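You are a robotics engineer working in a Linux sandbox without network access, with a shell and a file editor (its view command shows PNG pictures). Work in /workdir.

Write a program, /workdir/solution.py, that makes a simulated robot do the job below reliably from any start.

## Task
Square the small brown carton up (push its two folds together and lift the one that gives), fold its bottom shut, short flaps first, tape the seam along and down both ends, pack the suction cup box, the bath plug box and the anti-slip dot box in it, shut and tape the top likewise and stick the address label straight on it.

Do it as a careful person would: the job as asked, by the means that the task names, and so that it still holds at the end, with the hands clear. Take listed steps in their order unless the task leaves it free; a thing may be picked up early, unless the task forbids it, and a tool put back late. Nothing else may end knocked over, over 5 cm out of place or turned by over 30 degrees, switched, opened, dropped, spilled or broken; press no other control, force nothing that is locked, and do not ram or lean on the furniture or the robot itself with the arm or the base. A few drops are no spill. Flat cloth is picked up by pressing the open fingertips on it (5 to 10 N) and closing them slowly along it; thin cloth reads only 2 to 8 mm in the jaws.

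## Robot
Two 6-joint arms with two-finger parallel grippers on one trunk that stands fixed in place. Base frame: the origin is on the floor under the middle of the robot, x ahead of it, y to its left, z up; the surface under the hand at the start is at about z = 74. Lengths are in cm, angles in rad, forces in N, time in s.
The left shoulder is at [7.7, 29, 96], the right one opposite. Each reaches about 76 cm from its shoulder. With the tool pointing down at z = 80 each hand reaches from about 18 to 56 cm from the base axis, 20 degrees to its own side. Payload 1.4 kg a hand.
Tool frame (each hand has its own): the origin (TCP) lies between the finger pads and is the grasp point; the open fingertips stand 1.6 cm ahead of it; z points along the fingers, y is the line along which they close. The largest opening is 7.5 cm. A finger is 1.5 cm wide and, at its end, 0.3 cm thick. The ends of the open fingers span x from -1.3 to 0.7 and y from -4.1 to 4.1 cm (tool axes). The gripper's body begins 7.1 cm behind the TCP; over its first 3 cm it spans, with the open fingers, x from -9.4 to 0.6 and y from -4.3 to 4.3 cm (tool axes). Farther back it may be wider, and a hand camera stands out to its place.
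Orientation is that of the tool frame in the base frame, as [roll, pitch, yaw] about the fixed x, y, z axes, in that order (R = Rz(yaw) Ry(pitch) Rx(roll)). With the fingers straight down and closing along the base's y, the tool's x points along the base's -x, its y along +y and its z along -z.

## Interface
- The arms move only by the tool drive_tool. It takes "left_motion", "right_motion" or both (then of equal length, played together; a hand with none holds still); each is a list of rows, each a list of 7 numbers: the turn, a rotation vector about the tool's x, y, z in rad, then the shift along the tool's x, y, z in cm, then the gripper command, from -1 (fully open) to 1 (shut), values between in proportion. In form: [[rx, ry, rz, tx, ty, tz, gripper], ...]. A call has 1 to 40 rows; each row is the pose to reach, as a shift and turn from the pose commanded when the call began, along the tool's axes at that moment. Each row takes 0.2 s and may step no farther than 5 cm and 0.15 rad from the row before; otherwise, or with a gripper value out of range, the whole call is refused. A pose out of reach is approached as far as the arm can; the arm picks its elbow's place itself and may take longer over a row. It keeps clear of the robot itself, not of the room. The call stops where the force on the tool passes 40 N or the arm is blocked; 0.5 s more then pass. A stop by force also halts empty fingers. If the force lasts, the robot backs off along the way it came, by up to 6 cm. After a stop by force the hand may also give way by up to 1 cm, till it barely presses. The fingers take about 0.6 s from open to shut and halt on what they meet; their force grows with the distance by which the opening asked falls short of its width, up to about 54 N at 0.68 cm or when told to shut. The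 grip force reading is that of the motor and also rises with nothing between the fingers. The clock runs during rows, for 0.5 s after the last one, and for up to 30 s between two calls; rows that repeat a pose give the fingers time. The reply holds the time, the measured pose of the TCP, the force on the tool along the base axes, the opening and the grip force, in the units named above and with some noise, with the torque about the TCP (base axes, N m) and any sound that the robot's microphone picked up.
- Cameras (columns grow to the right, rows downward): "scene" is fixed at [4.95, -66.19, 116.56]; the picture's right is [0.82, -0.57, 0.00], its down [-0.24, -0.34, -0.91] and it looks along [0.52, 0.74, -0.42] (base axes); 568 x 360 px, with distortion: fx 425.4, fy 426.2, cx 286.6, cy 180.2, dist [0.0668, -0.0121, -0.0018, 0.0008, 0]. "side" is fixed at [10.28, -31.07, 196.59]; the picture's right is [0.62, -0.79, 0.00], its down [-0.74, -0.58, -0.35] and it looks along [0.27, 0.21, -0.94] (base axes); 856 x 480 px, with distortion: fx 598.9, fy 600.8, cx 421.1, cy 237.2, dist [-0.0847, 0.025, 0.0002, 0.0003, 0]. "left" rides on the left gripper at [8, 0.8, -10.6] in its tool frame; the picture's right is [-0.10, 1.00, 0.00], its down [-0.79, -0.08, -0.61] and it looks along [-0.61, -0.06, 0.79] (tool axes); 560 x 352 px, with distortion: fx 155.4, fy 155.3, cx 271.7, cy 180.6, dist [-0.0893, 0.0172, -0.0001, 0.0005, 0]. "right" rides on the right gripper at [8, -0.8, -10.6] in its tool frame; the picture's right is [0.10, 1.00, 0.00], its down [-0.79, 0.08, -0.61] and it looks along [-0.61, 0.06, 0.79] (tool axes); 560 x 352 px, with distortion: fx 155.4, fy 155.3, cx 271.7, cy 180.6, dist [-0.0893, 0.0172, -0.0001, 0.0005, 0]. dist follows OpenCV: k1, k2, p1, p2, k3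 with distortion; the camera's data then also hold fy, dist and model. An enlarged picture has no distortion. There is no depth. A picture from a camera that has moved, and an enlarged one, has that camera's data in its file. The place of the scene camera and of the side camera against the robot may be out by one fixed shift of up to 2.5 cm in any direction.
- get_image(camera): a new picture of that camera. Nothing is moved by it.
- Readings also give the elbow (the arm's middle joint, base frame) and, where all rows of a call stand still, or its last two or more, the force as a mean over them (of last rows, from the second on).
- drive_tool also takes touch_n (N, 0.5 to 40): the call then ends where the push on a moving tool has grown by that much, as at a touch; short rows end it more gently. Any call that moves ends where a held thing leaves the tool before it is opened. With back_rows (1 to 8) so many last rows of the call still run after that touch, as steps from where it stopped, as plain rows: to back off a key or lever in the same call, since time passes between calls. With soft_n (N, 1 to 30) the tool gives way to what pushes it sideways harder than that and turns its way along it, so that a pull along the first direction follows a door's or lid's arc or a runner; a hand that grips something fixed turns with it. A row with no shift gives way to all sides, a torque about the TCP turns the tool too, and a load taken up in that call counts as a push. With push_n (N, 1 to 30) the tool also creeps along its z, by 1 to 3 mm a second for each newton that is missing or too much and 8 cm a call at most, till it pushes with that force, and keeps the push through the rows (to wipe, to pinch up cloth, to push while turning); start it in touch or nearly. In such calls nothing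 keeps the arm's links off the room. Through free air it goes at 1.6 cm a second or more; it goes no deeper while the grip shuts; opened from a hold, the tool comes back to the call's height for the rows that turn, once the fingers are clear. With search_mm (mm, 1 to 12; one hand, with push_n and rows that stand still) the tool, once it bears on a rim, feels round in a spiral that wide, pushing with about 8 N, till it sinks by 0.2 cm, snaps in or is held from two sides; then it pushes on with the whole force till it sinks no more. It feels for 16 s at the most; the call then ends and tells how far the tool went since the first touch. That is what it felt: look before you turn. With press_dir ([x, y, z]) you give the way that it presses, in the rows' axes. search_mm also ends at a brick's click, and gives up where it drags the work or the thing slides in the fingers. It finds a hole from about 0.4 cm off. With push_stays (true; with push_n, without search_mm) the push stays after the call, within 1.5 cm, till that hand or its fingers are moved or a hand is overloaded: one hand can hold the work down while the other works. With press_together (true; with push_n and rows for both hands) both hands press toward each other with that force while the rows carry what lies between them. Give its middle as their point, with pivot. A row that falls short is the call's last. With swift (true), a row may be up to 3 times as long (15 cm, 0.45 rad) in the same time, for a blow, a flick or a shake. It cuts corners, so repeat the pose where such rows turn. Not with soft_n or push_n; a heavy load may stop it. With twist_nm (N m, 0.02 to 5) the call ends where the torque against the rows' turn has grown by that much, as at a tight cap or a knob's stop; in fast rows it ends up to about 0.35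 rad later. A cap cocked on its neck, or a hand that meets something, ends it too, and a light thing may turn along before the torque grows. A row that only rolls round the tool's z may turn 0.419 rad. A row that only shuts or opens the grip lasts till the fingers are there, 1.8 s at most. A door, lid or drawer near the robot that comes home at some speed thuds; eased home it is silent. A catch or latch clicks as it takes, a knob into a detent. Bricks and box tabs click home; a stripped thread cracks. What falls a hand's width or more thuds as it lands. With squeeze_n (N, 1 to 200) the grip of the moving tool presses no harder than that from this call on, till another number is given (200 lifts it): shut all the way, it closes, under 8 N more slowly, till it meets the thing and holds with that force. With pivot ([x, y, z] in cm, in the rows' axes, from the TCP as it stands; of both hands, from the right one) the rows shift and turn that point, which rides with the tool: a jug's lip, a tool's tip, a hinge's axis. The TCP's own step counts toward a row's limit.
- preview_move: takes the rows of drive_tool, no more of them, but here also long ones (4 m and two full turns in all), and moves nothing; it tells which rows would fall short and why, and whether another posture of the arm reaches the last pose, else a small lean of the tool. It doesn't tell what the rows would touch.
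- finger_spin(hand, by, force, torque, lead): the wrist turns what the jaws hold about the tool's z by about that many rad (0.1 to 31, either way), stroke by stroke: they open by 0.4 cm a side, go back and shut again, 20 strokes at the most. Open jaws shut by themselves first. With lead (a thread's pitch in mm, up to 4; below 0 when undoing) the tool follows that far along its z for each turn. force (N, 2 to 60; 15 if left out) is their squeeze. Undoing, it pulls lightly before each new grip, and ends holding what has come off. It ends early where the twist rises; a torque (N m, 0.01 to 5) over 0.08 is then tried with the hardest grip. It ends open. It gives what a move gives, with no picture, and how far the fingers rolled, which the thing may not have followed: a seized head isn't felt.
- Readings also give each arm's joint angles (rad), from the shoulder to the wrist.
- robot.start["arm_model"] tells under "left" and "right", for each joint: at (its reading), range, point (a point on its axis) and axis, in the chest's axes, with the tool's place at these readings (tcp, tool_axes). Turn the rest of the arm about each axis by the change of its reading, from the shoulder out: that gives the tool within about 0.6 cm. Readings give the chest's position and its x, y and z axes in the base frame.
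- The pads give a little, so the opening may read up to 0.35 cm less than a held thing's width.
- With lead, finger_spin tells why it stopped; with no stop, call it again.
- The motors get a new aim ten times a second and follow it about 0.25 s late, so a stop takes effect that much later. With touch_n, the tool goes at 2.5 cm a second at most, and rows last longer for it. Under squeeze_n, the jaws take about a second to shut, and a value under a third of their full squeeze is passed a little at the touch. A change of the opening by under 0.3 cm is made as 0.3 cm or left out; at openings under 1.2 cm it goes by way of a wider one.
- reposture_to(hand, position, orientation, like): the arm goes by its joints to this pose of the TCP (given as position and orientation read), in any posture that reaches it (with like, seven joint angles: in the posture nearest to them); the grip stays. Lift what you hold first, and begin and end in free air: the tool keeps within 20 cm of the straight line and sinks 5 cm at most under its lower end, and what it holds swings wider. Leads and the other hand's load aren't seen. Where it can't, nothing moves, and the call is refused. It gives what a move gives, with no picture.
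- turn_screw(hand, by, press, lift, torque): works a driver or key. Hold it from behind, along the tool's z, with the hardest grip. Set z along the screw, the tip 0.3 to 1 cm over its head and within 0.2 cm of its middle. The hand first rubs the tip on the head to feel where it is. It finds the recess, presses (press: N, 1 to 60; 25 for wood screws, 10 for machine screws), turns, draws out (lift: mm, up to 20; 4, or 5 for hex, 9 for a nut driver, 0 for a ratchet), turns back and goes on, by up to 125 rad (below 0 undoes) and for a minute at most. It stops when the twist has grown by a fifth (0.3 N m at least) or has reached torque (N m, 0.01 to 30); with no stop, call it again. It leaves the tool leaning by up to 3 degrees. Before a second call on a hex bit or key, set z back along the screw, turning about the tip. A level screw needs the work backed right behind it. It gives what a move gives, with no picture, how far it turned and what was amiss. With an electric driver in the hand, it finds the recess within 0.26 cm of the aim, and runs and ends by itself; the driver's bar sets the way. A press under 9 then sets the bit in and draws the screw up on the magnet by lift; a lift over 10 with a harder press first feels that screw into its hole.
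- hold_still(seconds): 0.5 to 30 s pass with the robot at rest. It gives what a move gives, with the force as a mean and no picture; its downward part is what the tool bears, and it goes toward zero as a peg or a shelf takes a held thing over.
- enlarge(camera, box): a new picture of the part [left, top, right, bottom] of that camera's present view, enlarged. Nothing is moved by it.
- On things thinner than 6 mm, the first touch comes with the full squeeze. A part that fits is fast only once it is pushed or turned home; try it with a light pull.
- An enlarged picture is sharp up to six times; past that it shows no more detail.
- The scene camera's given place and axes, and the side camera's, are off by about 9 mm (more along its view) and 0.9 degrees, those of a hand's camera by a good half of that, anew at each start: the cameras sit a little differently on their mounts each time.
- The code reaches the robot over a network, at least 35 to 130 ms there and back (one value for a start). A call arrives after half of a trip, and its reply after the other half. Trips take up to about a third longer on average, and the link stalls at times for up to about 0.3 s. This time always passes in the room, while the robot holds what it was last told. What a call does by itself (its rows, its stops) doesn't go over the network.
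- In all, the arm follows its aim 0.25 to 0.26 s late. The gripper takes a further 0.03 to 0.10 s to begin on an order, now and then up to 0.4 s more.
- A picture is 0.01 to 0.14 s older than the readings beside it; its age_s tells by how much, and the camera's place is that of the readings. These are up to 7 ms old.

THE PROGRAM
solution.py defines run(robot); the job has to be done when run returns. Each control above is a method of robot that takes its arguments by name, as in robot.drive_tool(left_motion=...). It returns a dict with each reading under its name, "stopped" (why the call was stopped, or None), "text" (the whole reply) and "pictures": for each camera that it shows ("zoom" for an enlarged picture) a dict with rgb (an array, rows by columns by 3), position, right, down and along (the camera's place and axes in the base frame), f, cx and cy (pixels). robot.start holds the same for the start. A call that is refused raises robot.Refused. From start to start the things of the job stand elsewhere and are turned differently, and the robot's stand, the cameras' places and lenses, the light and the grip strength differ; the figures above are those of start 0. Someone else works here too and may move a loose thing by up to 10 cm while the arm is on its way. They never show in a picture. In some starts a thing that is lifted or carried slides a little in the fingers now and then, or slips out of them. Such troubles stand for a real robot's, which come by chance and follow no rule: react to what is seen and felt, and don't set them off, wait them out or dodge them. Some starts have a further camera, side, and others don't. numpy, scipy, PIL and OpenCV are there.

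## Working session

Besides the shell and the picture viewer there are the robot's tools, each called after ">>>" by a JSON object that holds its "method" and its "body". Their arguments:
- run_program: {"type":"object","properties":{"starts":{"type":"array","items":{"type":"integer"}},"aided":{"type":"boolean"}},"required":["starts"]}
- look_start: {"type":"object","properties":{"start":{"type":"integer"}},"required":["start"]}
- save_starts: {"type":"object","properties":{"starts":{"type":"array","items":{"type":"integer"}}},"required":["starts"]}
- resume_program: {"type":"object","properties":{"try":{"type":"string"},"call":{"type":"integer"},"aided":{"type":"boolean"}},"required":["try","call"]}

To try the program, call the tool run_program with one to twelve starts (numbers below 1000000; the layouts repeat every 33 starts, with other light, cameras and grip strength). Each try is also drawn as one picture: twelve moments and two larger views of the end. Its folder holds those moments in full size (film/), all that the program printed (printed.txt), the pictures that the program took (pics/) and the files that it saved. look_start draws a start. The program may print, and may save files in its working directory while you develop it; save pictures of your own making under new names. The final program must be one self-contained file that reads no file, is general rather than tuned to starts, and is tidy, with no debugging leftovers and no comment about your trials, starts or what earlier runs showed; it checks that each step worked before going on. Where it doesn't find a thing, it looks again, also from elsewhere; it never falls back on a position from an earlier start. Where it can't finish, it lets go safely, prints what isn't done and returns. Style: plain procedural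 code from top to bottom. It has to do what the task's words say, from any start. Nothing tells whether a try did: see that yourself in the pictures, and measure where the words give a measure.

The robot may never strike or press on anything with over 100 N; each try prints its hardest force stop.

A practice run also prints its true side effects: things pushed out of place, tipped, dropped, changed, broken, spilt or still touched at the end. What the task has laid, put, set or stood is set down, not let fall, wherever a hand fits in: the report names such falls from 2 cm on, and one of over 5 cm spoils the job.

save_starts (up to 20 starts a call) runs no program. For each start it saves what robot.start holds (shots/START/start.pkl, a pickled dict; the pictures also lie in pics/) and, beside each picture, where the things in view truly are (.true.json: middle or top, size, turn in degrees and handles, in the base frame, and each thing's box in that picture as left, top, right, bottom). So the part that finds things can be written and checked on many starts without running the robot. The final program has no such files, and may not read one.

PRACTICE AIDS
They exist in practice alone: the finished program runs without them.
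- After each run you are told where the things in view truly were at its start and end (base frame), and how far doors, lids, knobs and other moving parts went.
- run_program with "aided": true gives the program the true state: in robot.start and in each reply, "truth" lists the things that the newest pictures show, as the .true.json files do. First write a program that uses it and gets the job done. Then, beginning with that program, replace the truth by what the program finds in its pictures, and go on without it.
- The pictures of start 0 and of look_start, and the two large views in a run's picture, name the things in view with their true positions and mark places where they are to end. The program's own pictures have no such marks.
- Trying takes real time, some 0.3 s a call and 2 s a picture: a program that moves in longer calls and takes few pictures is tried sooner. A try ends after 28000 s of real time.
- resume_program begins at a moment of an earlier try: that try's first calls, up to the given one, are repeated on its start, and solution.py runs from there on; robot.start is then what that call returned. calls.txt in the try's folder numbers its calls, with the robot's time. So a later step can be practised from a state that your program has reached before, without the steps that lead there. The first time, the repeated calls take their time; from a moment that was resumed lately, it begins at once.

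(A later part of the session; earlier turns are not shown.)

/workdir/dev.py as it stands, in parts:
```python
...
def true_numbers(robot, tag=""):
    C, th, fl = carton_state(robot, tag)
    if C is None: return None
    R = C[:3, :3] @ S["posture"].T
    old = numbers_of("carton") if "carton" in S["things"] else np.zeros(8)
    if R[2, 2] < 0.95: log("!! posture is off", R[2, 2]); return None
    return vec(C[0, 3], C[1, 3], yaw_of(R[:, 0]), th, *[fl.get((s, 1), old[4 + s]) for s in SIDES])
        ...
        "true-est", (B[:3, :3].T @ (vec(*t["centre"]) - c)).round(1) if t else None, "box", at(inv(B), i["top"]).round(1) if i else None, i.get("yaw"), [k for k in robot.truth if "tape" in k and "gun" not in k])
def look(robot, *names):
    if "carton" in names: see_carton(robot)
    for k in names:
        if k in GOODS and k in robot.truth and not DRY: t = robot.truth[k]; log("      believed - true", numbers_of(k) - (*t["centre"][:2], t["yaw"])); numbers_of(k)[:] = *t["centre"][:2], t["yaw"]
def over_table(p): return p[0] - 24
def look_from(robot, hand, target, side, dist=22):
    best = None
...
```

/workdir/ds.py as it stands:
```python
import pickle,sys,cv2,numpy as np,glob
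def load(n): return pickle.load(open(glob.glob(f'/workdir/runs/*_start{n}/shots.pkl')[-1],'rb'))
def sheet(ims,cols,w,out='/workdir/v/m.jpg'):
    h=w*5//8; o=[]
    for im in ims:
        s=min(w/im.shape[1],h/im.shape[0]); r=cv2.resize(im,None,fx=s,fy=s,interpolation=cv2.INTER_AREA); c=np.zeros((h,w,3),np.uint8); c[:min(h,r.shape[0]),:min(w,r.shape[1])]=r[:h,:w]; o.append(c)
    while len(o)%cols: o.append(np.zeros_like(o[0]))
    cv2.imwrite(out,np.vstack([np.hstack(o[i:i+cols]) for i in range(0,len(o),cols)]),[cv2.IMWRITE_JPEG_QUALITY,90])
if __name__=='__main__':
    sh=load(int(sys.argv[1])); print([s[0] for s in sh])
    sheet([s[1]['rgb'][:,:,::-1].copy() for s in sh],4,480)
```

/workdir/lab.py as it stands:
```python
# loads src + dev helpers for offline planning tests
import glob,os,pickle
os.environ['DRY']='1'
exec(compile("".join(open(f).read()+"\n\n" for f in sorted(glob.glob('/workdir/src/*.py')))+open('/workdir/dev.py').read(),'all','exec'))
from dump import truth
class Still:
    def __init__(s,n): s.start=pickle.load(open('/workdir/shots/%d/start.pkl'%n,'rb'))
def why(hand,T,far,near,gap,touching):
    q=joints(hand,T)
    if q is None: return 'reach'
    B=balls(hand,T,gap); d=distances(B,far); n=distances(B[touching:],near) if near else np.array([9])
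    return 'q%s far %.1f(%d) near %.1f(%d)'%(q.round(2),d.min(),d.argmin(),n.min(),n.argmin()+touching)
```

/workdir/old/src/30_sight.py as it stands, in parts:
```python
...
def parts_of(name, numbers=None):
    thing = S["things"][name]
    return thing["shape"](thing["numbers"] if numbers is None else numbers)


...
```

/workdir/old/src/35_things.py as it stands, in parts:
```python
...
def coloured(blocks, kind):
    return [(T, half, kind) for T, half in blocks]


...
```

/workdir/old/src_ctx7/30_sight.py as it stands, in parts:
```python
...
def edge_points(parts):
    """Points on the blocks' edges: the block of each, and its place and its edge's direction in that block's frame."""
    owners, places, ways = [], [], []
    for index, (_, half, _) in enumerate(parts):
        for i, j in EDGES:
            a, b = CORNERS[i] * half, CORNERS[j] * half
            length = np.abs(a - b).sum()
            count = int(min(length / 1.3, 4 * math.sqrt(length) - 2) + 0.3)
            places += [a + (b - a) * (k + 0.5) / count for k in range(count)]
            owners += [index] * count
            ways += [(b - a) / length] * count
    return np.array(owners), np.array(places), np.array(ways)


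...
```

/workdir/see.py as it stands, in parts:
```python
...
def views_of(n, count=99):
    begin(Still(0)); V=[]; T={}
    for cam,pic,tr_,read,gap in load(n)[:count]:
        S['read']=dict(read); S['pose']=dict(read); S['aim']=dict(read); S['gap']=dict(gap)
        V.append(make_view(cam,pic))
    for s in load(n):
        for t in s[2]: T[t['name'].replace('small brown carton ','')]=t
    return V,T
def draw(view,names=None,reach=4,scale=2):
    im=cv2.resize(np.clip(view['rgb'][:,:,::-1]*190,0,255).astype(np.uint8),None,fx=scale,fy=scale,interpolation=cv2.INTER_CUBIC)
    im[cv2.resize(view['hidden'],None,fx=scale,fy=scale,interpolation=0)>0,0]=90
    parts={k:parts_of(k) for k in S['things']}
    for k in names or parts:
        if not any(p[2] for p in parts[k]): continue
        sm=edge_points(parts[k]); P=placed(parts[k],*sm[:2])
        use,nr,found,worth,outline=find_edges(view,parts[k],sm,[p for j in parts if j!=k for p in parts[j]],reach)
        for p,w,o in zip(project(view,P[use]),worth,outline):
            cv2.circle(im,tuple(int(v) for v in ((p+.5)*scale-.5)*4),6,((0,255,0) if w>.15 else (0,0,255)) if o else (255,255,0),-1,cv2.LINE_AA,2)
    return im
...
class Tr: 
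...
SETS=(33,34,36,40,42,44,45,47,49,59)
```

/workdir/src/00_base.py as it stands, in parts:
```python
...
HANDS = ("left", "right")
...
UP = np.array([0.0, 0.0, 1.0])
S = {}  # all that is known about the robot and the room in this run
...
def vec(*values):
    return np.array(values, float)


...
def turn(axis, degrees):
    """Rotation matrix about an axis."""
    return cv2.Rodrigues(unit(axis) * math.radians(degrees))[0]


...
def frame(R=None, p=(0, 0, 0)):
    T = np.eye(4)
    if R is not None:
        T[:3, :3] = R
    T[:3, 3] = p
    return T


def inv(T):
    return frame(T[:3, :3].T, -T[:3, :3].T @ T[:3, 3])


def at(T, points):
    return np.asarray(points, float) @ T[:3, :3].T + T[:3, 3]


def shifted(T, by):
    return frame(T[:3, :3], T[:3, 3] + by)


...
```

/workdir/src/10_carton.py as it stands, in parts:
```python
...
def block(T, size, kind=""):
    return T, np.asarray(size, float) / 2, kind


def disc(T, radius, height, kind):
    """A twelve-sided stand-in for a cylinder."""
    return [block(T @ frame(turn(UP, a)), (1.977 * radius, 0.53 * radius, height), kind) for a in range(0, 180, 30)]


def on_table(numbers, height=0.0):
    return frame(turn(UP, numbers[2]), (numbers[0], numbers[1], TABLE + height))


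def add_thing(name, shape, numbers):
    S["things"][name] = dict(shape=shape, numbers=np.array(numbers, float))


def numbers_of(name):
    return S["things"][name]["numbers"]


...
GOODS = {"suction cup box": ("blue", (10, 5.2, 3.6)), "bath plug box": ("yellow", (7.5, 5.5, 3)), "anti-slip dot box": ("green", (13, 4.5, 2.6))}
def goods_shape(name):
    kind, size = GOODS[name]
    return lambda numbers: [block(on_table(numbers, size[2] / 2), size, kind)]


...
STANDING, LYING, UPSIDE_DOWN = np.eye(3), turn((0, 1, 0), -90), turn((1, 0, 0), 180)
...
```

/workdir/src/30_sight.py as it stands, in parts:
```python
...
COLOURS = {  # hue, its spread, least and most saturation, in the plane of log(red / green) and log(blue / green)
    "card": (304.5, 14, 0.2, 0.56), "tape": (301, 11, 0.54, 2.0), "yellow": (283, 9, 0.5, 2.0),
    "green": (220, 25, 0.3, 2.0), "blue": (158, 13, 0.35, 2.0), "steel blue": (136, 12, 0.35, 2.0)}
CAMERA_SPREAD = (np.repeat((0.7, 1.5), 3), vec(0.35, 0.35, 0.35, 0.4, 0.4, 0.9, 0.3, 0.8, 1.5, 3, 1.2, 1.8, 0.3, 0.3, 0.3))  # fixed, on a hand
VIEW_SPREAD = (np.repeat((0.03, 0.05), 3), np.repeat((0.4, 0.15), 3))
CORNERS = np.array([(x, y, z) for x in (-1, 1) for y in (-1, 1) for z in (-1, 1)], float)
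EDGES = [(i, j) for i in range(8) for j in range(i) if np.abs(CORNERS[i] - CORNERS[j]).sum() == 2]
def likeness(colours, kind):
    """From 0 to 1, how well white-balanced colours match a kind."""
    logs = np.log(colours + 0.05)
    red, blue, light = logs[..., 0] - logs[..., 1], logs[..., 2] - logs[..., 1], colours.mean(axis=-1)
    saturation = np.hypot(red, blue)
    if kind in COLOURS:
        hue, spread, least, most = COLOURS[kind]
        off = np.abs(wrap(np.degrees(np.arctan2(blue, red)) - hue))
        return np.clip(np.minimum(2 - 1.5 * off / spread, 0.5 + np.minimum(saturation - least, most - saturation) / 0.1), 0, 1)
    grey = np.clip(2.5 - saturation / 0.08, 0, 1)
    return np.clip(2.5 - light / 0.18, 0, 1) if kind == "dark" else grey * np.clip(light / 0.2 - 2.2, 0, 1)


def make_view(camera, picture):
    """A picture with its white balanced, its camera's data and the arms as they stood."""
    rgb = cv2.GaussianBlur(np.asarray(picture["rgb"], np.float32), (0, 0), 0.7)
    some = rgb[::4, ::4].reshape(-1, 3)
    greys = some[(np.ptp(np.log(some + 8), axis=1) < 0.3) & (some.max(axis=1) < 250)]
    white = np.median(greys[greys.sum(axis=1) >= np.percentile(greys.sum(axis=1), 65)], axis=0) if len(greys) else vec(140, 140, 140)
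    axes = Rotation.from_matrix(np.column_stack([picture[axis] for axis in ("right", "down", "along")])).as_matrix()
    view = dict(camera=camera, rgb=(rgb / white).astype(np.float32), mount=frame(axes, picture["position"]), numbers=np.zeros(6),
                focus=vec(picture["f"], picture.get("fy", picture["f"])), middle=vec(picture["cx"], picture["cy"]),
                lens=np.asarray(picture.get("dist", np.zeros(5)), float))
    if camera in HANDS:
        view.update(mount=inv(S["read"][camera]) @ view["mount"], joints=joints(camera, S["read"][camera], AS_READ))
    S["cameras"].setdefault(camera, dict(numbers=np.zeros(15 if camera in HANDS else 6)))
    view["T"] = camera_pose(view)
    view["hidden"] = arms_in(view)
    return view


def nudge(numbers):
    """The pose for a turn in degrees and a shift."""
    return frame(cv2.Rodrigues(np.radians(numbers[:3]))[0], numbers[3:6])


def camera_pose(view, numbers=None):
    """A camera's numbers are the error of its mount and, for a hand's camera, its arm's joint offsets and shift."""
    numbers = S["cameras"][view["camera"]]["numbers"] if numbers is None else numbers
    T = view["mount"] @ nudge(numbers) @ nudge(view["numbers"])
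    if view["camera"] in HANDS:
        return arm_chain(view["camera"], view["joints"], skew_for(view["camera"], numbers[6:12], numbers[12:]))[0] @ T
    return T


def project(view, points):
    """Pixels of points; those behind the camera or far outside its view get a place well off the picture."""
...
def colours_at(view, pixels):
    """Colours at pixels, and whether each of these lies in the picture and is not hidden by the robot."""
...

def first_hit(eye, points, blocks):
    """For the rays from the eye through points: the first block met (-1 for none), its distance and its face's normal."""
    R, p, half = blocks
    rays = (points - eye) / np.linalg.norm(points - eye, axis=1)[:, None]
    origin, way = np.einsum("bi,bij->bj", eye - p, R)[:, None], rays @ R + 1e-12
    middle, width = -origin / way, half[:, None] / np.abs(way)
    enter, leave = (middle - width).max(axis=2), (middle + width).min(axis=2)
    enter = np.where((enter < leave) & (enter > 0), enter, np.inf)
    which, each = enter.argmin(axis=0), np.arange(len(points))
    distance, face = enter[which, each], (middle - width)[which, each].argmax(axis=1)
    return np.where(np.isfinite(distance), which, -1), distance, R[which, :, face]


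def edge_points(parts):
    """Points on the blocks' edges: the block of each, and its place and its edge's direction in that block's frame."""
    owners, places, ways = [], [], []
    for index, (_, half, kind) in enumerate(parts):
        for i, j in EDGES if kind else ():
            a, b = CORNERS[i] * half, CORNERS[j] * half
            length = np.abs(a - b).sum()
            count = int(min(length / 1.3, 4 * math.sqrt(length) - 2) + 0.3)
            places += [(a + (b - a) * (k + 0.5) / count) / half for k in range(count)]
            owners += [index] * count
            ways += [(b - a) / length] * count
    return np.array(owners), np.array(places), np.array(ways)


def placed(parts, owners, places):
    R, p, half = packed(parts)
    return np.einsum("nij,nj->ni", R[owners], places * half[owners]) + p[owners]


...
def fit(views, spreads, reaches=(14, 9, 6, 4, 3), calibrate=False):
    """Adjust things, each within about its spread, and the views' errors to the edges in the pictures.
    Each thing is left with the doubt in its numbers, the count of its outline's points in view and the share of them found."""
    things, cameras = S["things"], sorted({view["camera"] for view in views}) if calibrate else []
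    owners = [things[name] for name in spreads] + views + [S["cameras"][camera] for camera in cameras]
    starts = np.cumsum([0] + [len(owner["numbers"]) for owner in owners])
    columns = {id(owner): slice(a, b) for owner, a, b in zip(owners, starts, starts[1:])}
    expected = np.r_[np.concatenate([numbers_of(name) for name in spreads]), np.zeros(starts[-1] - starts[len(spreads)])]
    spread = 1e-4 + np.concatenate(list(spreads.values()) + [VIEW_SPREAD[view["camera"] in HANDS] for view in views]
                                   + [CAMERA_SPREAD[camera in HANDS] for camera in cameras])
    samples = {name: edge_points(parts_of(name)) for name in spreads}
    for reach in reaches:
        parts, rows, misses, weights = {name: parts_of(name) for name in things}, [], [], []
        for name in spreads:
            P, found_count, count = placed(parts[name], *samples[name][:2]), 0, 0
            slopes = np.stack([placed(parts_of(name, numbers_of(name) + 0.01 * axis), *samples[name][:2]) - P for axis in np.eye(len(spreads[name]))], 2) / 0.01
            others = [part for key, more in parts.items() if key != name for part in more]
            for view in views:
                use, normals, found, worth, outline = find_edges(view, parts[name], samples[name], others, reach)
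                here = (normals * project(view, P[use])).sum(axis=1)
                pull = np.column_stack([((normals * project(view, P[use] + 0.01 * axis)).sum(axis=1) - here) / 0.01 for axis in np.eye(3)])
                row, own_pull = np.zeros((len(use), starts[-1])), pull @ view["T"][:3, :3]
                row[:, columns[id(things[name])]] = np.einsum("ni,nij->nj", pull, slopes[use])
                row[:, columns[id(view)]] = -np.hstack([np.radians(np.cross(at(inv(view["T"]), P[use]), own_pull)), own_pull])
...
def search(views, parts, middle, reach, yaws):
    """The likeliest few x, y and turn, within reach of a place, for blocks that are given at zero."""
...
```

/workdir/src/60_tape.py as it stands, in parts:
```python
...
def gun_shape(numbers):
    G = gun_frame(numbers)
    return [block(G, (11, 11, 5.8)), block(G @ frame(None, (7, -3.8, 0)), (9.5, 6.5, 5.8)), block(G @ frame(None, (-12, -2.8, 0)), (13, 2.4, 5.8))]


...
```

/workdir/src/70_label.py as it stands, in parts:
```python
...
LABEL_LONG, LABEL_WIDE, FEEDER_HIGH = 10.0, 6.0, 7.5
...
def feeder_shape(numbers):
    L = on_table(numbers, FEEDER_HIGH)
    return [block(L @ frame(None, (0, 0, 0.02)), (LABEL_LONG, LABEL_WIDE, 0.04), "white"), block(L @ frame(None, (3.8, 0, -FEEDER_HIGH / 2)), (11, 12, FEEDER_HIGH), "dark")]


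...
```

View /workdir/v/m.jpg

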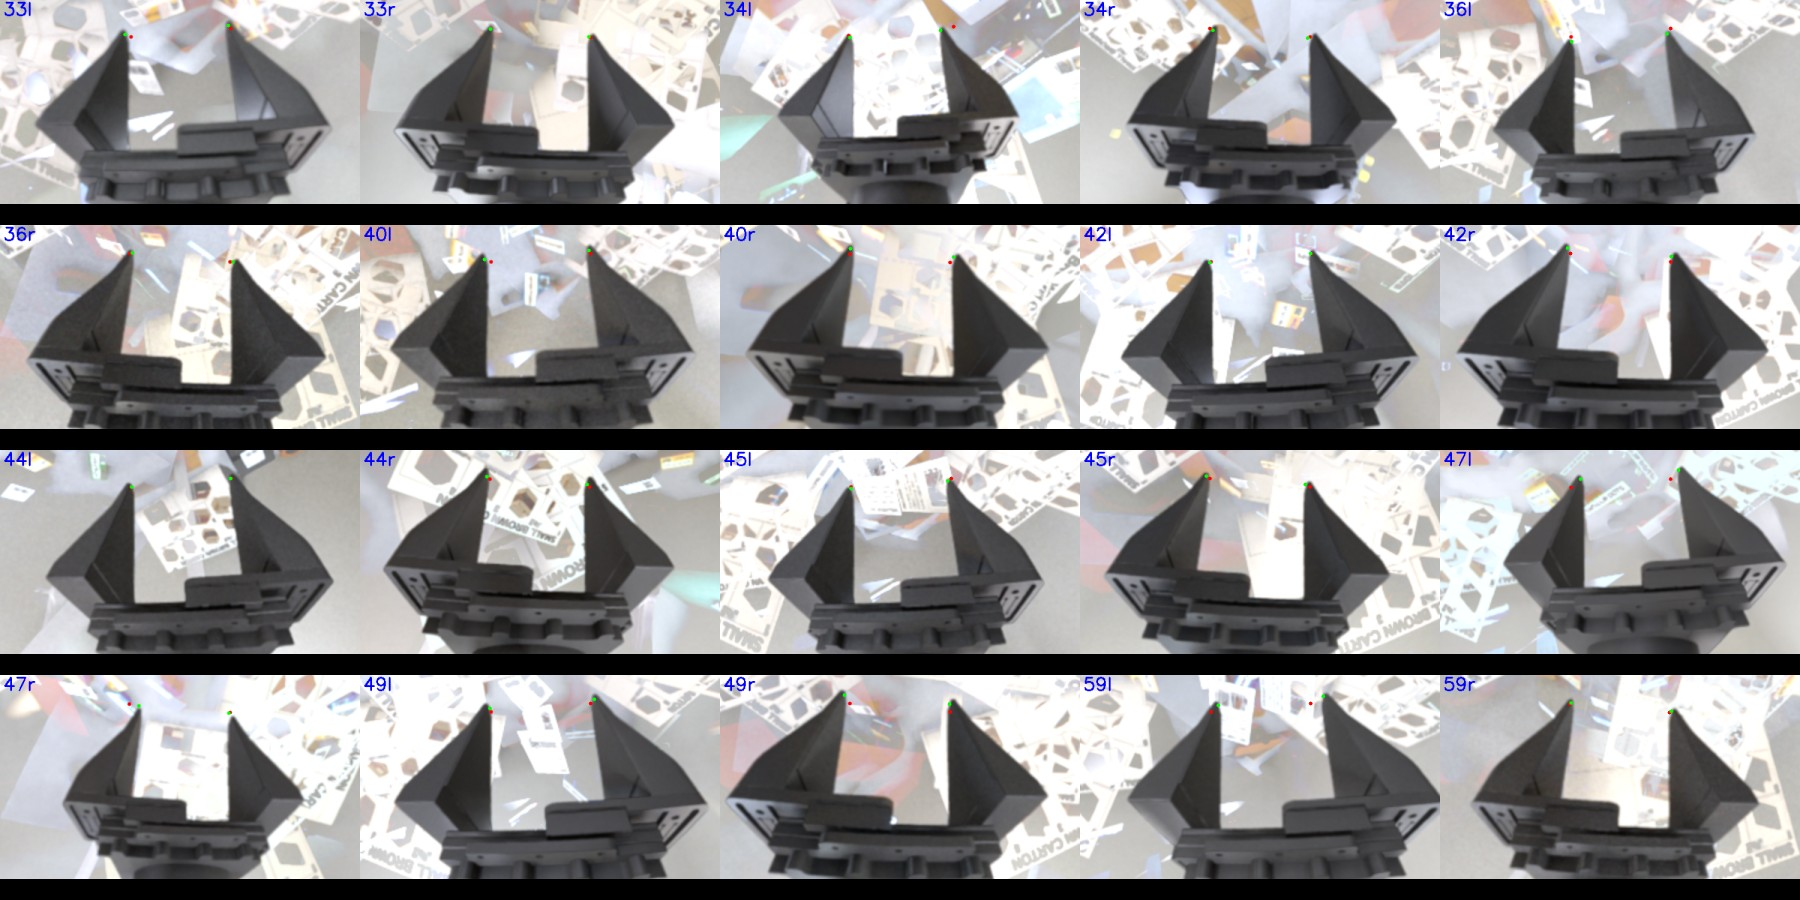

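View /workdir/v/m2.jpg

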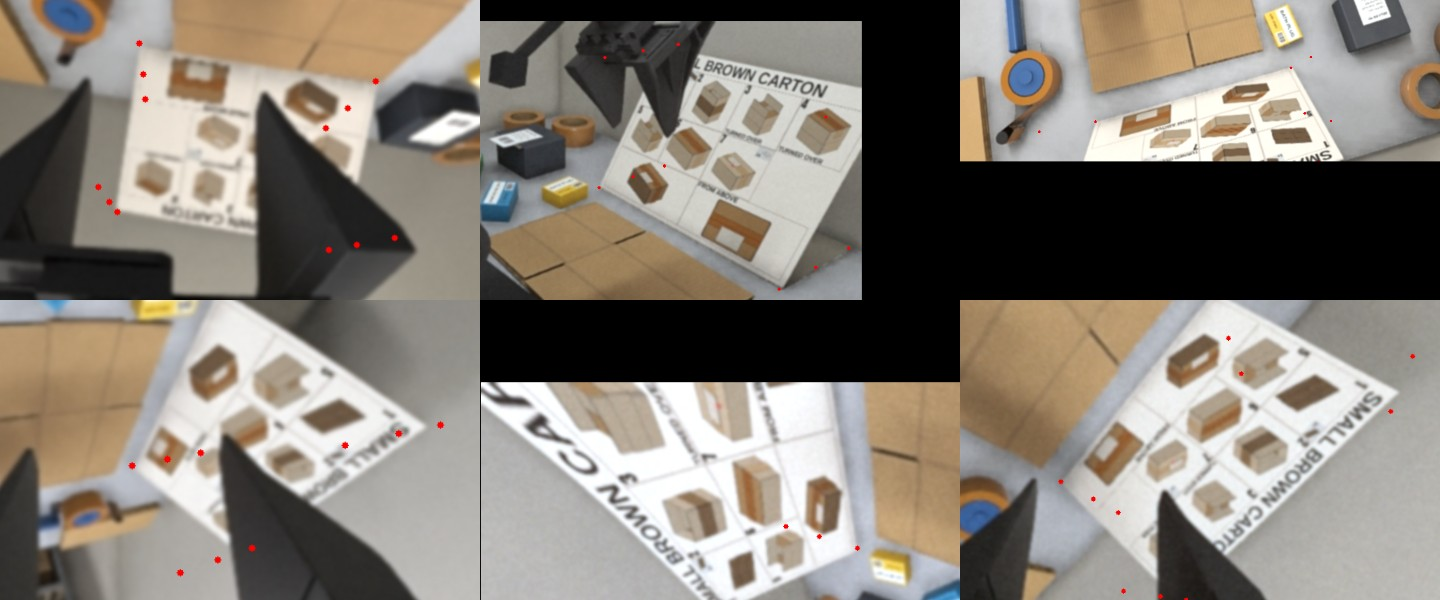

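```bash
cd /workdir && cat > k3.py <<'E'
exec(open('see.py').read())
from scipy.optimize import minimize
D=[]
for n in SETS:
    V,T=views_of(n,8); C=pickle.load(open(f'v/cams{n}.pkl','rb'))
    for h in HANDS:
        W=[v for v in V if v['camera']==h]
        v=dict(W[0],rgb=np.minimum(np.max([w['rgb'] for w in W],axis=0),0.6),hidden=np.zeros_like(W[0]['hidden']),T=W[0]['mount']); D.append((v,C[h]['numbers'][:6],n,h))
def contrast(v,P,out):
    px=project(v,P); return (colours_at(v,px+out)[0]-colours_at(v,px-out)[0]).mean(axis=-1)
for z in (1.2,0.5,-0.5,-1.5,-2.5,-3.5,-4.5):
  row=[]
  for side,ys in ((-1,np.arange(3.3,4.1,.02)),(1,np.arange(3.9,7,.02))):
    best=[]
    for x in (0.6,):
        sc=0
        for v,num,_,_ in D:
            w=dict(v,T=v['mount']@nudge(num))
            for s in (1,-1): sc=sc+contrast(w,np.array([(x,s*y,z) for y in ys]),vec(1.5*s*side,0))
        best.append((round(float(sc.max())/40,3),x,round(float(ys[sc.argmax()]),2)))
    row.append(max(best))
  print(z,row)
E
python3 k3.py
```

```text
1.2 [(0.165, 0.6, 3.76), (0.145, 0.6, 4.12)]
0.5 [(0.205, 0.6, 3.56), (0.179, 0.6, 4.18)]
-0.5 [(0.174, 0.6, 3.3), (0.177, 0.6, 4.36)]
-1.5 [(0.076, 0.6, 3.3), (0.153, 0.6, 4.6)]
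-2.5 [(0.021, 0.6, 3.3), (0.149, 0.6, 5.02)]
-3.5 [(0.011, 0.6, 3.82), (0.142, 0.6, 5.46)]
-4.5 [(0.007, 0.6, 3.9), (0.135, 0.6, 5.86)]
```

```bash
cd /workdir && sed -i '/^for z in/,$d' k3.py && cat >> k3.py <<'E'
for z in (1.2,0.5,-0.5,-1.5,-2.5,-3.5):
    xs=np.arange(-10,1,.1); sc=0
    for v,num,_,_ in D:
        w=dict(v,T=v['mount']@nudge(num))
        for s in (1,-1): sc=sc+contrast(w,np.array([(x,s*3.75,z) for x in xs]),vec(-1.5*s,0))
    print(z,sc.max()/40,xs[sc.argmax()])
FINGER_RIM=((0.6,4.12,1.2),(0.6,4.18,0.5),(0.6,4.36,-0.5),(0.6,4.6,-1.5),(0.6,5.02,-2.5),(0.6,5.46,-3.5),(0.6,5.86,-4.5),(0.3,3.75,1.2),(-0.6,3.75,0.5),(-2.5,3.75,-0.5),(-4.5,3.75,-1.5))
for v,num,n,h in D:
    best=np.zeros(3)
    for step in (0.2,0.04):
        shifts=best+step*np.array(list(product(range(-8,9),range(-8,9),range(-14,15))))
        sc=0
        for (x,y,z),s in product(FINGER_RIM,(1,-1)):
            sc=sc+contrast(v,vec(x,s*y,z)-shifts@v['mount'][:3,:3].T,vec(2*s*np.sign(y-4),0))
        best=shifts[sc.argmax()]
    print(n,h,best,num[3:],best-num[3:],num[:3].round(1),'%.2f'%(sc.max()/22))
E
python3 k3.py
```

```text
1.2 0.21200445 0.39999999999996305
0.5 0.21888039 -0.6000000000000334
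-0.5 0.23148277 -1.5000000000000302
-1.5 0.24523234 -2.2000000000000277
-2.5 0.2525642 -2.9000000000000252
-3.5 0.24888809 -3.500000000000023
33 left [0.36 0.2  0.4 ] [0.3  0.18 0.47] [ 0.06  0.02 -0.07] [0. 0. 0.] 0.18
33 right [-0.08 -0.08 -0.04] [ 0.02  0.03 -0.21] [-0.1  -0.11  0.17] [-0.   0.1  0.1] 0.21
34 left [ 0.44 -0.24 -1.68] [ 0.48 -0.02 -2.16] [-0.04 -0.22  0.48] [0.  0.1 0.1] 0.26
34 right [-0.4  -0.04 -0.24] [-0.09  0.03 -0.82] [-0.31 -0.07  0.58] [0.2 0.3 0.2] 0.26
36 left [ 0.16 -0.48 -0.6 ] [ 0.15 -0.38 -0.64] [ 0.01 -0.1   0.04] [-0.1 -0.1 -0.1] 0.21
36 right [-0.2  -0.16  0.56] [-0.22  0.04  0.07] [ 0.02 -0.2   0.49] [ 0.1  0.1 -0. ] 0.25
40 left [0.4  0.24 0.72] [0.29 0.15 0.62] [0.11 0.09 0.1 ] [-0.1  0.   0.1] 0.21
40 right [-0.28  0.2   0.64] [-0.12  0.3   0.47] [-0.16 -0.1   0.17] [-0.2 -0.1  0. ] 0.27
42 left [ 0.04 -0.08  0.4 ] [-0.02  0.06  0.13] [ 0.06 -0.14  0.27] [0.3 0.2 0.3] 0.23
42 right [-0.04  0.24  0.92] [0.03 0.33 0.52] [-0.07 -0.09  0.4 ] [-0.   0.1  0.1] 0.26
44 left [0.   0.   0.12] [-0.01  0.04 -0.21] [ 0.01 -0.04  0.33] [ 0.1  0.1 -0.2] 0.23
44 right [0.2  0.44 0.24] [0.18 0.17 0.05] [0.02 0.27 0.19] [0.  0.1 0.2] 0.27
45 left [ 0.16 -0.28 -0.24] [ 0.17 -0.   -0.54] [-0.01 -0.28  0.3 ] [ 0.5 -0.  -0. ] 0.22
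45 right [0.28 0.04 0.2 ] [ 0.35  0.17 -0.23] [-0.07 -0.13  0.43] [-0.1  0.  -0.1] 0.27
47 left [-0.72  0.56  0.04] [-0.64  0.65 -0.29] [-0.08 -0.09  0.33] [-0.2 -0.2  0.1] 0.20
47 right [-0.48 -0.64 -1.2 ] [-0.4   0.02 -1.65] [-0.08 -0.66  0.45] [0.  0.1 0. ] 0.24
49 left [0.04 0.24 0.92] [-0.12  0.23  0.61] [0.16 0.01 0.31] [-0.   0.1  0. ] 0.23
49 right [0.16 0.48 1.04] [0.15 0.52 0.64] [ 0.01 -0.04  0.4 ] [-0.   0.3  0.1] 0.25
59 left [-0.64  0.28  1.08] [-0.68  0.44  0.7 ] [ 0.04 -0.16  0.38] [-0.1 -0.2 -0.2] 0.19
59 right [-0.12 -0.08  0.36] [-0.08  0.03  0.08] [-0.04 -0.11  0.28] [-0.2 -0.1 -0.2] 0.24
```

```bash
cd /workdir && python3 - <<'E'
s=open('src/30_sight.py').read()
s=s.replace('''dict(numbers=np.zeros(15 if camera in HANDS else 6)))''','''dict(numbers=np.zeros(15 if camera in HANDS else 6), seat=np.zeros(3)))''')
s=s.replace('''    numbers = S["cameras"][view["camera"]]["numbers"] if numbers is None else numbers
    T = view["mount"] @ nudge(numbers) @ nudge(view["numbers"])''','''    camera = S["cameras"][view["camera"]]
    numbers = camera["numbers"] if numbers is None else numbers
    T = view["mount"] @ frame(None, camera["seat"]) @ nudge(numbers) @ nudge(view["numbers"])''')
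s=s.replace("vec(0.35, 0.35, 0.35, 0.4, 0.4, 0.9, 0.3, 0.8, 1.5, 3, 1.2, 1.8,","vec(0.35, 0.35, 0.35, 0.1, 0.1, 0.12, 0.3, 0.8, 1.5, 3.5, 1.4, 2.5,")
s=s.replace('''def first_hit(''','''def seat_camera(hand, views):
    """Find how a hand's camera is shifted on its mount from the rims of the open fingers in its pictures."""
    own = [view for view in views if view["camera"] == hand]
    lightest = dict(own[0], rgb=np.minimum(np.max([view["rgb"] for view in own], axis=0), 0.6), hidden=0 * own[0]["hidden"], T=own[0]["mount"])
    for step in (0.2, 0.04):
        shifts, contrast = S["cameras"][hand]["seat"] + step * np.array(list(product(range(-8, 9), range(-8, 9), range(-14, 15)))), 0
        for (x, y, z), side in product(FINGER_RIM, (1, -1)):
            pixels, out = project(lightest, vec(x, side * y, z) - shifts @ lightest["T"][:3, :3].T), vec(2 * side * np.sign(y - 4), 0)
            contrast += (colours_at(lightest, pixels + out)[0] - colours_at(lightest, pixels - out)[0]).sum(axis=1)
        S["cameras"][hand]["seat"] = shifts[contrast.argmax()]
    for view in own:
        view["T"] = camera_pose(view)


def first_hit(''')
s=s.replace('''CORNERS = np''','''FINGER_RIM = ((0.6, 4.12, 1.2), (0.6, 4.18, 0.5), (0.6, 4.36, -0.5), (0.6, 4.6, -1.5), (0.6, 5.02, -2.5), (0.6, 5.46, -3.5), (0.6, 5.86, -4.5),
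              (0.4, 3.75, 1.2), (-0.6, 3.75, 0.5), (-1.5, 3.75, -0.5), (-2.2, 3.75, -1.5), (-2.9, 3.75, -2.5), (-3.5, 3.75, -3.5))
CORNERS = np''',1)
open('src/30_sight.py','w').write(s)
s=open('see.py').read()
s=s.replace("    for s in load(n):\n","    for h in HANDS: seat_camera(h,V[:8])\n    for s in load(n):\n")
open('see.py','w').write(s)
E
cat > k2.py <<'E'
exec(open('see.py').read())
ims=[];faces=[]
def ortho(V,P):
    A=[]
    for v in V:
        c,sh=colours_at(v,project(v,P)); c=c.copy(); c[~sh]=np.nan; A.append(c)
    return np.clip(np.nan_to_num(np.nanmedian(A,axis=0))[:,:,::-1]*190,0,255).astype(np.uint8)
for n in SETS:
    V,T=views_of(n); t0=time.time()
    S['posture'],S['lower flaps']=LYING,0
    add_thing('carton',carton_shape,true_numbers(Tr(T))); sp={'carton':np.zeros(8)}
    for k in GOODS: add_thing(k,goods_shape(k),(*T[k]['centre'][:2],T[k]['yaw'])); sp[k]=(0,0,.3)
    fit(V,sp,(36,26,18,12,8,5,4,3,3),True)
    print(n,*['%.2f'%S['things'][k]['share'] for k in sp],*[(S['cameras'][h]['seat'],S['cameras'][h]['numbers'].round(1)[3:]) for h in HANDS])
    pickle.dump(S['cameras'],open(f'v/cams{n}.pkl','wb'))
    if 'leaflet' in T:
        t=T['leaflet']; F=on_table((*t['centre'][:2],t['yaw']+90))@frame(turn((0,1,0),-63.2),(-9.65,0,0))
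        X,Y=np.meshgrid(np.arange(33,-3,-.1),np.arange(28,-28,-.1),indexing='ij')
        faces.append(ortho(V,at(F,np.stack([X,Y,0*X],-1))))
    if n in (33,34,42):
        X,Y=np.meshgrid(np.arange(110,0,-.25),np.arange(85,-90,-.25),indexing='ij')
        ims.append(ortho(V[:8],np.stack([X,Y,0*X+74],-1)))
sheet(faces+ims,3,600)
E
python3 -W ignore k2.py | sed 's/array//g; s/  */ /g'
```

```text
33 0.97 0.61 0.71 0.69 (([0.32, 0.24, 0.24]), ([ 0. , 0. , 0.1, 0. , 0.3, -0.3, -4.2, -1. , 1.9, 0. , -0.4, -0. ])) (([-0.08, -0.08, -0.08]), ([ 0. , 0. , -0. , 0. , -0.6, 0.5, 0.4, -0.6, 0. , 0. , 0. , -0. ]))
34 0.96 0.79 0.67 0.70 (([ 0.44, -0.12, -2.08]), ([ 0. , 0. , -0. , 0. , -0.2, 0.2, 0.8, -0.4, 2.3, 0. , 0.2, 0. ])) (([-0.36, 0. , -0.4 ]), ([-0. , 0. , -0. , 0.1, -0.4, -0.5, -2. , 0.4, -2. , 0. , -0. , 0. ]))
36 0.98 0.70 0.60 0.78 (([ 0.16, -0.44, -0.76]), ([ 0. , 0. , 0. , 0.1, 0.1, -0.2, -2.1, -1. , 0.3, 0.1, -0.1, -0.1])) (([-0.2 , -0.04, 0.2 ]), ([-0. , 0. , -0. , 0.1, -0.4, 0.8, 1.1, -1. , -2.9, 0.2, -0.1, -0.1]))
40 0.97 0.61 0.53 0.69 (([0.36, 0.32, 0.48]), ([-0. , -0. , 0. , -0.1, 0. , 0.2, -2.4, 1.4, 3.6, 0.1, -0.1, -0.1])) (([-0.28, 0.28, 0.4 ]), ([ 0. , 0. , 0. , 0.1, -0.4, 0.4, 0.6, -1.7, 2.7, 0.1, 0. , -0.1]))
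42 0.97 0.67 0.70 0.64 (([ 0. , -0.08, 0.28]), ([-0. , 0. , -0. , -0.1, -0.4, 0.2, 1.5, 2. , 1.1, 0. , 0.2, -0. ])) (([0. , 0.36, 0.64]), ([ 0. , -0. , -0. , -0. , -0.3, -0.1, -1.2, 1.4, 1.1, 0. , 0.1, -0. ]))
44 0.81 0.59 0.43 0.61 (([0. , 0.04, 0. ]), ([ 0. , -0. , -0. , 0.1, -0. , -0.1, 1.2, 0. , -6.2, -0. , 0. , 0. ])) (([0.2 , 0.52, 0.04]), ([ 0. , -0. , -0. , 0. , -0.2, 0.4, -2. , -0.7, 2.9, 0.1, -0. , -0.1]))
45 0.96 0.63 0.65 0.75 (([ 0.16, -0.24, -0.4 ]), ([ 0. , 0. , -0. , 0.1, -0.2, 0.3, 2.5, -0.2, -0.6, 0. , 0.4, -0.1])) (([ 0.28, 0.16, -0.12]), ([ 0. , 0. , -0. , -0. , -0.7, 0.4, -0.9, 0.8, -1.9, 0. , 0.3, -0. ]))
47 0.92 0.60 0.69 0.72 (([-0.72, 0.6 , -0.08]), ([-0. , 0. , -0.1, -0. , -0.3, -0. , 2. , 0.6, 2.6, -0.1, 0.3, 0.1])) (([-0.48, -0.6 , -1.36]), ([-0. , 0. , -0.1, -0.1, 0.4, 0.4, 9.2, 1.4, -1.6, -0.7, -0.8, 0.2]))
49 0.95 0.48 0.56 0.74 (([0. , 0.28, 0.76]), ([-0. , 0. , 0. , -0.1, -0.2, 0.4, -1.7, 1.1, -0.6, -0. , -0.1, -0. ])) (([0.16, 0.56, 0.8 ]), ([ 0. , 0. , -0. , -0. , -0.1, -0.1, 0.6, 1.8, -1.2, -0. , -0.1, -0. ]))
59 0.95 0.73 0.64 0.63 (([-0.68, 0.4 , 0.76]), ([-0. , 0. , -0. , 0. , -0. , 0.1, -0.7, 0.8, -2.6, 0. , 0. , -0. ])) (([-0.12, 0. , 0.08]), ([-0. , 0. , 0. , 0.1, -0.1, 0.1, -3.3, -1.5, -2.1, 0. , 0.2, -0.1]))
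```

View /workdir/v/m.jpg

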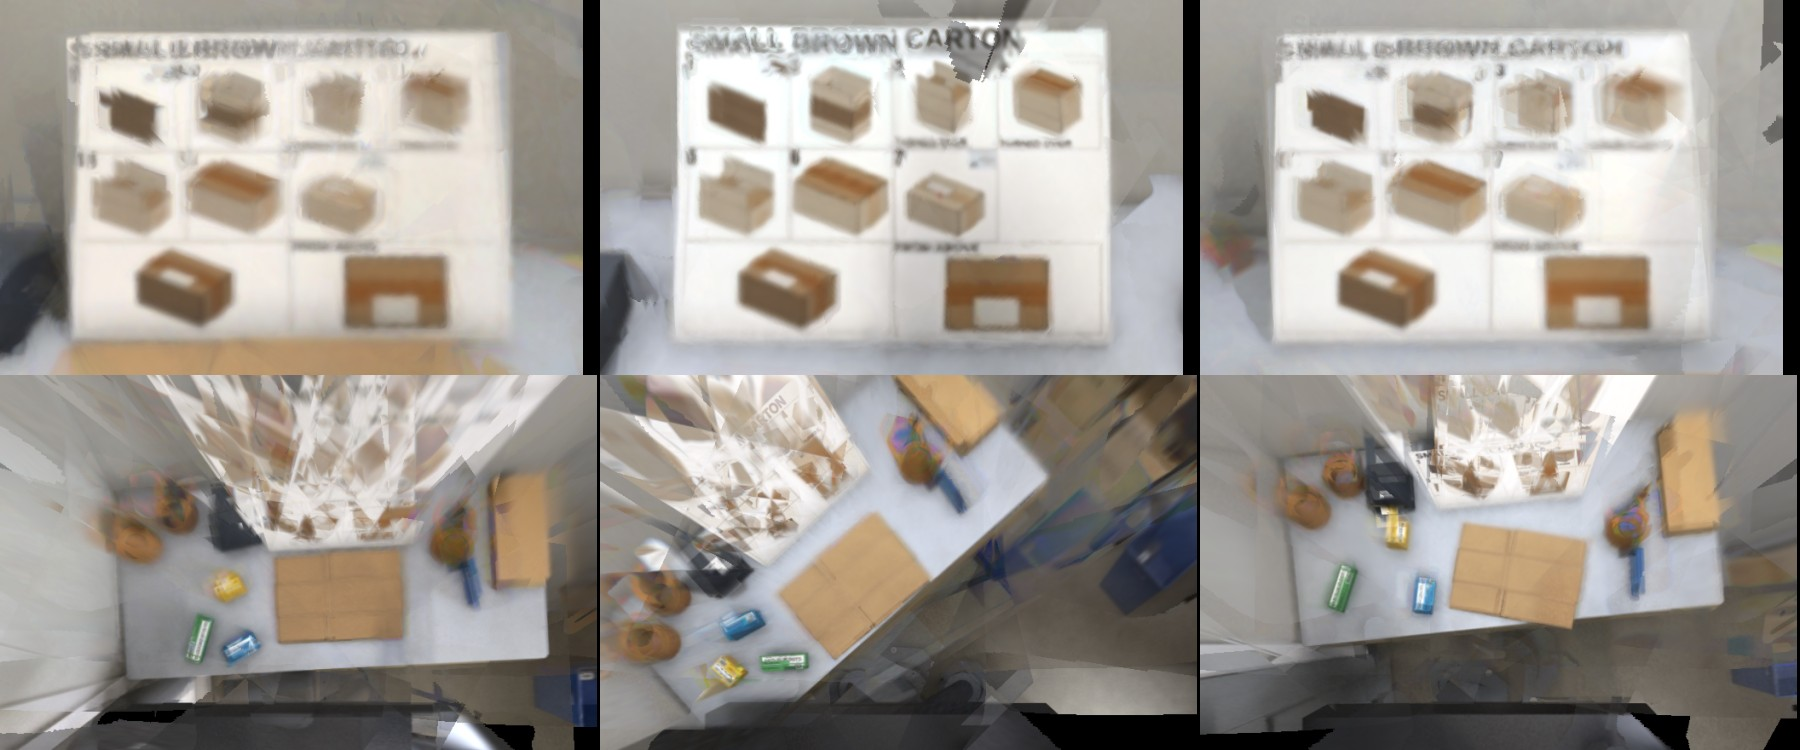

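```bash
cd /workdir && python3 - <<'E'
s=open('src/30_sight.py').read()
s=s.replace('''"yellow": (283, 9, 0.5, 2.0),
''','''"yellow": (283, 9, 0.5, 2.0), "brown": (303, 22, 0.17, 2.0),
''')
s=s.replace('''    grey = np.clip(2.5 - saturation / 0.08, 0, 1)
    return np.clip(2.5 - light / 0.18, 0, 1) if kind == "dark" else grey * np.clip(light / 0.2 - 2.2, 0, 1)''','''    if kind == "dark":
        return np.clip(2.5 - light / 0.18, 0, 1)
    grey = np.clip(2.5 - saturation / 0.08, 0, 1)
    return grey * np.clip(light / 0.2 - 2.2 if kind == "white" else np.minimum(light / 0.1 - 3, (blue - red) / 0.06 + 1.3), 0, 1)''')
s=s.replace("2.5, 0.3, 0.3, 0.3))","2.5, 0.35, 0.35, 0.25))")
s=s.replace('''{name: parts_of(name) for name in things}, [], [], []''','''{name: coloured(name) for name in things}, [], [], []''')
s=s.replace("edge_points(parts_of(name))","edge_points(coloured(name))").replace("placed(parts_of(name, numbers_of","placed(coloured(name, numbers_of")
s=s.replace('''    for index, (_, half, kind) in enumerate(parts):
        for i, j in EDGES if kind else ():''','''    for index, (_, half, _) in enumerate(parts):
        for i, j in EDGES:''')
s=s.replace('''def edge_points(''','''def coloured(name, numbers=None):
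    return [part for part in parts_of(name, numbers) if part[2]]


def edge_points(''')
open('src/30_sight.py','w').write(s)
s=open('src/60_tape.py').read()
s=s.replace('''    return [block(G, (11, 11, 5.8)), block(G @ frame(None, (7, -3.8, 0)), (9.5, 6.5, 5.8)), block(G @ frame(None, (-12, -2.8, 0)), (13, 2.4, 5.8))]''',
'''    roll = disc(shifted(G, UP * 0.12), 5.35, 4.7, "tape") + disc(shifted(G, UP * 2.5), 3.7, 0.1, "steel blue")
    return roll + [block(G @ frame(None, (-12.37, -2.7, 0)), (12.85, 1.85, 3), "steel blue"), block(G @ frame(None, (7, -3.8, 0)), (9.5, 6.5, 5.8))]''')
open('src/60_tape.py','w').write(s)
s=open('src/70_label.py').read()
s=s.replace("(3.8, 0, -FEEDER_HIGH / 2)), (11, 12, FEEDER_HIGH)","(3.77, 0, -FEEDER_HIGH / 2)), (10.6, 11.7, FEEDER_HIGH)")
open('src/70_label.py','w').write(s)
s=open('see.py').read()
s=s.replace("parts={k:parts_of(k) for","parts={k:coloured(k) for")
open('see.py','w').write(s)
s=open('dev.py').read()
s=s.replace("def look(robot","def true_look(robot").replace("def over_table(p): return p[0] - 24\n","")
open('dev.py','w').write(s)
E
cat > src/35_survey.py <<'E'
# ---------------------------------------------------------------- finding things

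TABLE_SIZE = vec(53, 122)
PLACE_SPREAD = (2, 2, 10)
DRAWINGS = [(22.9, y) for y in (15, 5, -5, -15)] + [(14, y) for y in (15, 5, -5)] + [(5, y) for y in (11.3, 8.7, -8.7, -11.3)]


def top_shape(numbers):
    return [block(on_table(numbers, -0.1), (*TABLE_SIZE, 0.2), "cool grey")]


def leaflet_shape(numbers):
    face = on_table(numbers) @ frame(turn((0, 1, 0), -62), (-9.65, 0, 0))
    drawings = [block(face @ frame(None, (x, y, 0.02)), (5.5, 6.5, 0.02), "brown") for x, y in DRAWINGS]
    return [block(face @ frame(None, (15, 0, -0.15)), (30, 42, 0.3), "white")] + drawings


def roll_shape(numbers):
    return disc(on_table(numbers, 2.4), 5.4, 4.8, "tape")


def paper_shape(numbers):
    return [block(on_table(numbers, 1.2), (30, 14, 2.4), "card")]


def over_table(place):
    """How far a place lies within the table's edges."""
    return (TABLE_SIZE / 2 - np.abs(at(inv(on_table(numbers_of("table"))), (*place[:2], 0))[:2])).min()


def best_fit(views, name, shape, guesses, spread=PLACE_SPREAD):
    """Fit a thing from each of some guesses, which come with a worth each, and keep the best."""
    tried = []
    for worth, numbers in guesses:
        add_thing(name, shape, numbers)
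        fit(views, {name: spread}, (10, 6, 4, 3))
        tried.append(dict(S["things"][name], worth=worth + S["things"][name]["share"]))
    S["things"][name] = max(tried, key=lambda thing: thing["worth"])
    S["tried"] = [(round(float(w), 2), round(float(t["share"]), 2)) for (w, _), t in zip(guesses, tried)]  #DEV
E
cat > k1.py <<'E'
exec(open('see.py').read())
def table_var(n): return [block(on_table(n,-.1),(n[3],n[4],.2),'cool grey')]
def paper_var(n): return [block(on_table(n,n[5]/2),n[3:],'card')]
def leaf_var(n): return [block(on_table(n) @ frame(turn((0, 1, 0), -n[3]), (-9.65, 0, 0)) @ frame(None, (n[4]/2, 0, -0.15)), (n[4], 42, 0.3), "white")]
for n in SETS:
    V,T=views_of(n,8); t0=time.time()
    S['posture'],S['lower flaps']=LYING,0
    found=search(V,[block(frame(None,(0,0,74.5)),(25.3,37,1),'card')],(42,0),35,np.arange(-90,90,6))
    add_thing('carton',carton_shape,(*found[0][1],2,0,0,0,0))
    fit(V,{'carton':(3,3,6,0,0,0,0,0)},(36,26,18,12,8,5,4),True)
    c=numbers_of('carton')
    best_fit(V,'table',top_shape,search(V,top_shape(np.zeros(3)),at(on_table(c),(8,3,0)),22,c[2]+np.arange(-24,25,2))); a=S['tried']
    add_thing('table',table_var,(*numbers_of('table'),53,122)); fit(V,{'table':(2,2,2,2,2)})
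    t=numbers_of('table'); F=on_table(t); rel=lambda p: at(inv(F),(*p[:2],0))[:2].round(1)
    print(n,'table',t.round(1),a[:2],'carton',rel(c),round(c[2]-t[2]),'lever',rel(T['door lever']['centre']) if 'door lever' in T else '')
    del S['things']['table']
    best_fit(V,'leaflet',lambda n:leaflet_shape(n)[:1],search(V,leaflet_shape(np.zeros(3))[1:],t,40,t[2]+np.arange(-30,31,3))); a=S['tried']; l0=numbers_of('leaflet')
    add_thing('leaflet',leaf_var,(*l0,62,30)); fit(V,{'leaflet':(2,2,2,2,2)},(6,4,3)); l=numbers_of('leaflet')
    print('    leaflet',rel(l),round(l[2]-t[2]),l[3:],a[:2],l0-(*T['leaflet']['centre'][:2],T['leaflet']['yaw']+90) if 'leaflet' in T else '')
    best_fit(V,'paper',paper_shape,search(V,paper_shape(np.zeros(3)),at(F,(5,-52,0)),14,t[2]+np.arange(-30,31,5))); a=S['tried']
    add_thing('paper',paper_var,(*numbers_of('paper'),30,14,2.4)); fit(V,{'paper':(2,2,2,2,2,1)}); l=numbers_of('paper')
    print('    paper',rel(l),round(l[2]-t[2]),l[3:],a[:2],'%.1f s'%(time.time()-t0))
E
python3 k1.py
```

```text
33 table [ 51.5 -12.    3.3  55.2 123.5] [(0.42, 0.56), (0.34, 0.46)] carton [-7.  -1.2] 0 lever [-42.4  65.9]
    leaflet [17.2 -2.8] 0 [60.5  30.19] [(0.45, 0.38), (0.2, 0.19)] 
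    paper [  8.2 -53.4] 1 [29.53 14.42  1.81] [(0.54, 0.66)] 1.5 s
34 table [ 72.1   4.3  41.6  55.4 122. ] [(0.24, 0.11), (0.24, 0.51)] carton [-14.3  20.9] -2 lever 
    leaflet [17.8 15.5] 2 [62.17 30.09] [(0.38, 0.12), (0.19, 0.05)] 
    paper [  8.4 -34.5] 0 [30.04 14.12  2.32] [(0.58, 0.84), (0.07, 0.12)] 1.5 s
36 table [ 56.5 -15.5  -1.6  55.5 124. ] [(0.39, 0.58), (0.37, 0.46)] carton [-5.7  0.1] 0 lever [-42.8  65.8]
    leaflet [17.2 -3. ] 0 [60.29 30.31] [(0.37, 0.31), (0.19, 0.15)] 
    paper [  8.2 -53.6] 0 [30.02 14.07  2.33] [(0.63, 0.75), (0.06, 0.2)] 1.4 s
40 table [ 53.7  -9.6  -6.   55.  122.4] [(0.45, 0.29), (0.43, 0.43)] carton [ -5.4 -14.5] 0 lever [-42.   51.6]
    leaflet [ 17.5 -17.3] 0 [59.99 30.49] [(0.42, 0.31), (0.22, 0.17)] [0.17 0.58 0.11]
    paper [  8.7 -68.3] 0 [30.13 14.22  2.28] [(0.34, 0.83), (0.2, 0.42)] 1.5 s
42 table [ 64.1  -3.8   5.9  55.2 123.4] [(0.37, 0.57), (0.35, 0.44)] carton [-13.6  -2.9] -16 lever [-42.4  66.2]
    leaflet [17.7 -3. ] 0 [61.17 30.22] [(0.36, 0.14), (0.19, 0.05)] 
    paper [  8.4 -53.6] 0 [29.99 14.11  2.37] [(0.64, 0.87), (0.11, 0.07)] 1.5 s
44 table [ 39.2 -33.  -44.4  55.1 123.2] [(0.28, 0.49), (0.25, 0.35)] carton [-13.1   1.6] -17 lever [-42.5  66.5]
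    leaflet [17.5 -2.6] -2 [61.47 30.13] [(0.37, 0.13), (0.2, 0.14)] [-0.78 -0.38 -0.21]
    paper [  8.3 -53.2] 0 [29.98 13.96  2.42] [(0.47, 0.74), (0.07, 0.1)] 1.3 s
45 table [ 47.    1.    5.9  55.  121.8] [(0.36, 0.39), (0.3, 0.39)] carton [-10.5 -17.8] 6 lever [-43.   51.8]
    leaflet [ 17.9 -18.2] -1 [62.   30.26] [(0.39, 0.13), (0.21, 0.04)] 
    paper [  8.7 -68.1] 0 [30.2  14.1   2.15] [(0.46, 0.77), (0.34, 0.45)] 1.5 s
47 table [ 57.6 -22.5  -4.3  55.3 122.8] [(0.26, 0.42), (0.24, 0.3)] carton [-16.1  -2.7] 9 lever [-42.9  65.8]
    leaflet [17.6 -3.6] 2 [61.94 29.87] [(0.35, 0.17), (0.17, 0.07)] 
    paper [  8.1 -53.7] 0 [29.63 13.64  3.02] [(0.41, 0.59), (0.17, 0.17)] 1.4 s
49 table [ 50.1  -4.1   6.   53.9 122.6] [(0.33, 0.44), (0.3, 0.43)] carton [-12.6  -0.3] -13 lever [-42.  66.]
    leaflet [17.8 -2.9] 0 [61.57 30.26] [(0.32, 0.16), (0.18, 0.09)] 
    paper [  8.7 -53. ] 1 [29.52 13.8   2.3 ] [(0.67, 0.94), (0.06, 0.13)] 1.4 s
59 table [ 47.9 -19.   -6.1  54.8 123.6] [(0.4, 0.52), (0.35, 0.41)] carton [-9.9 -5. ] 0 lever [-42.5  66.6]
    leaflet [18.2 -2.7] 2 [60.34 30.49] [(0.38, 0.15), (0.19, 0.04)] [ 0.46 -0.46  0.4 ]
    paper [  8.5 -53.4] 0 [29.82 14.06  2.37] [(0.5, 0.89)] 1.3 s
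```

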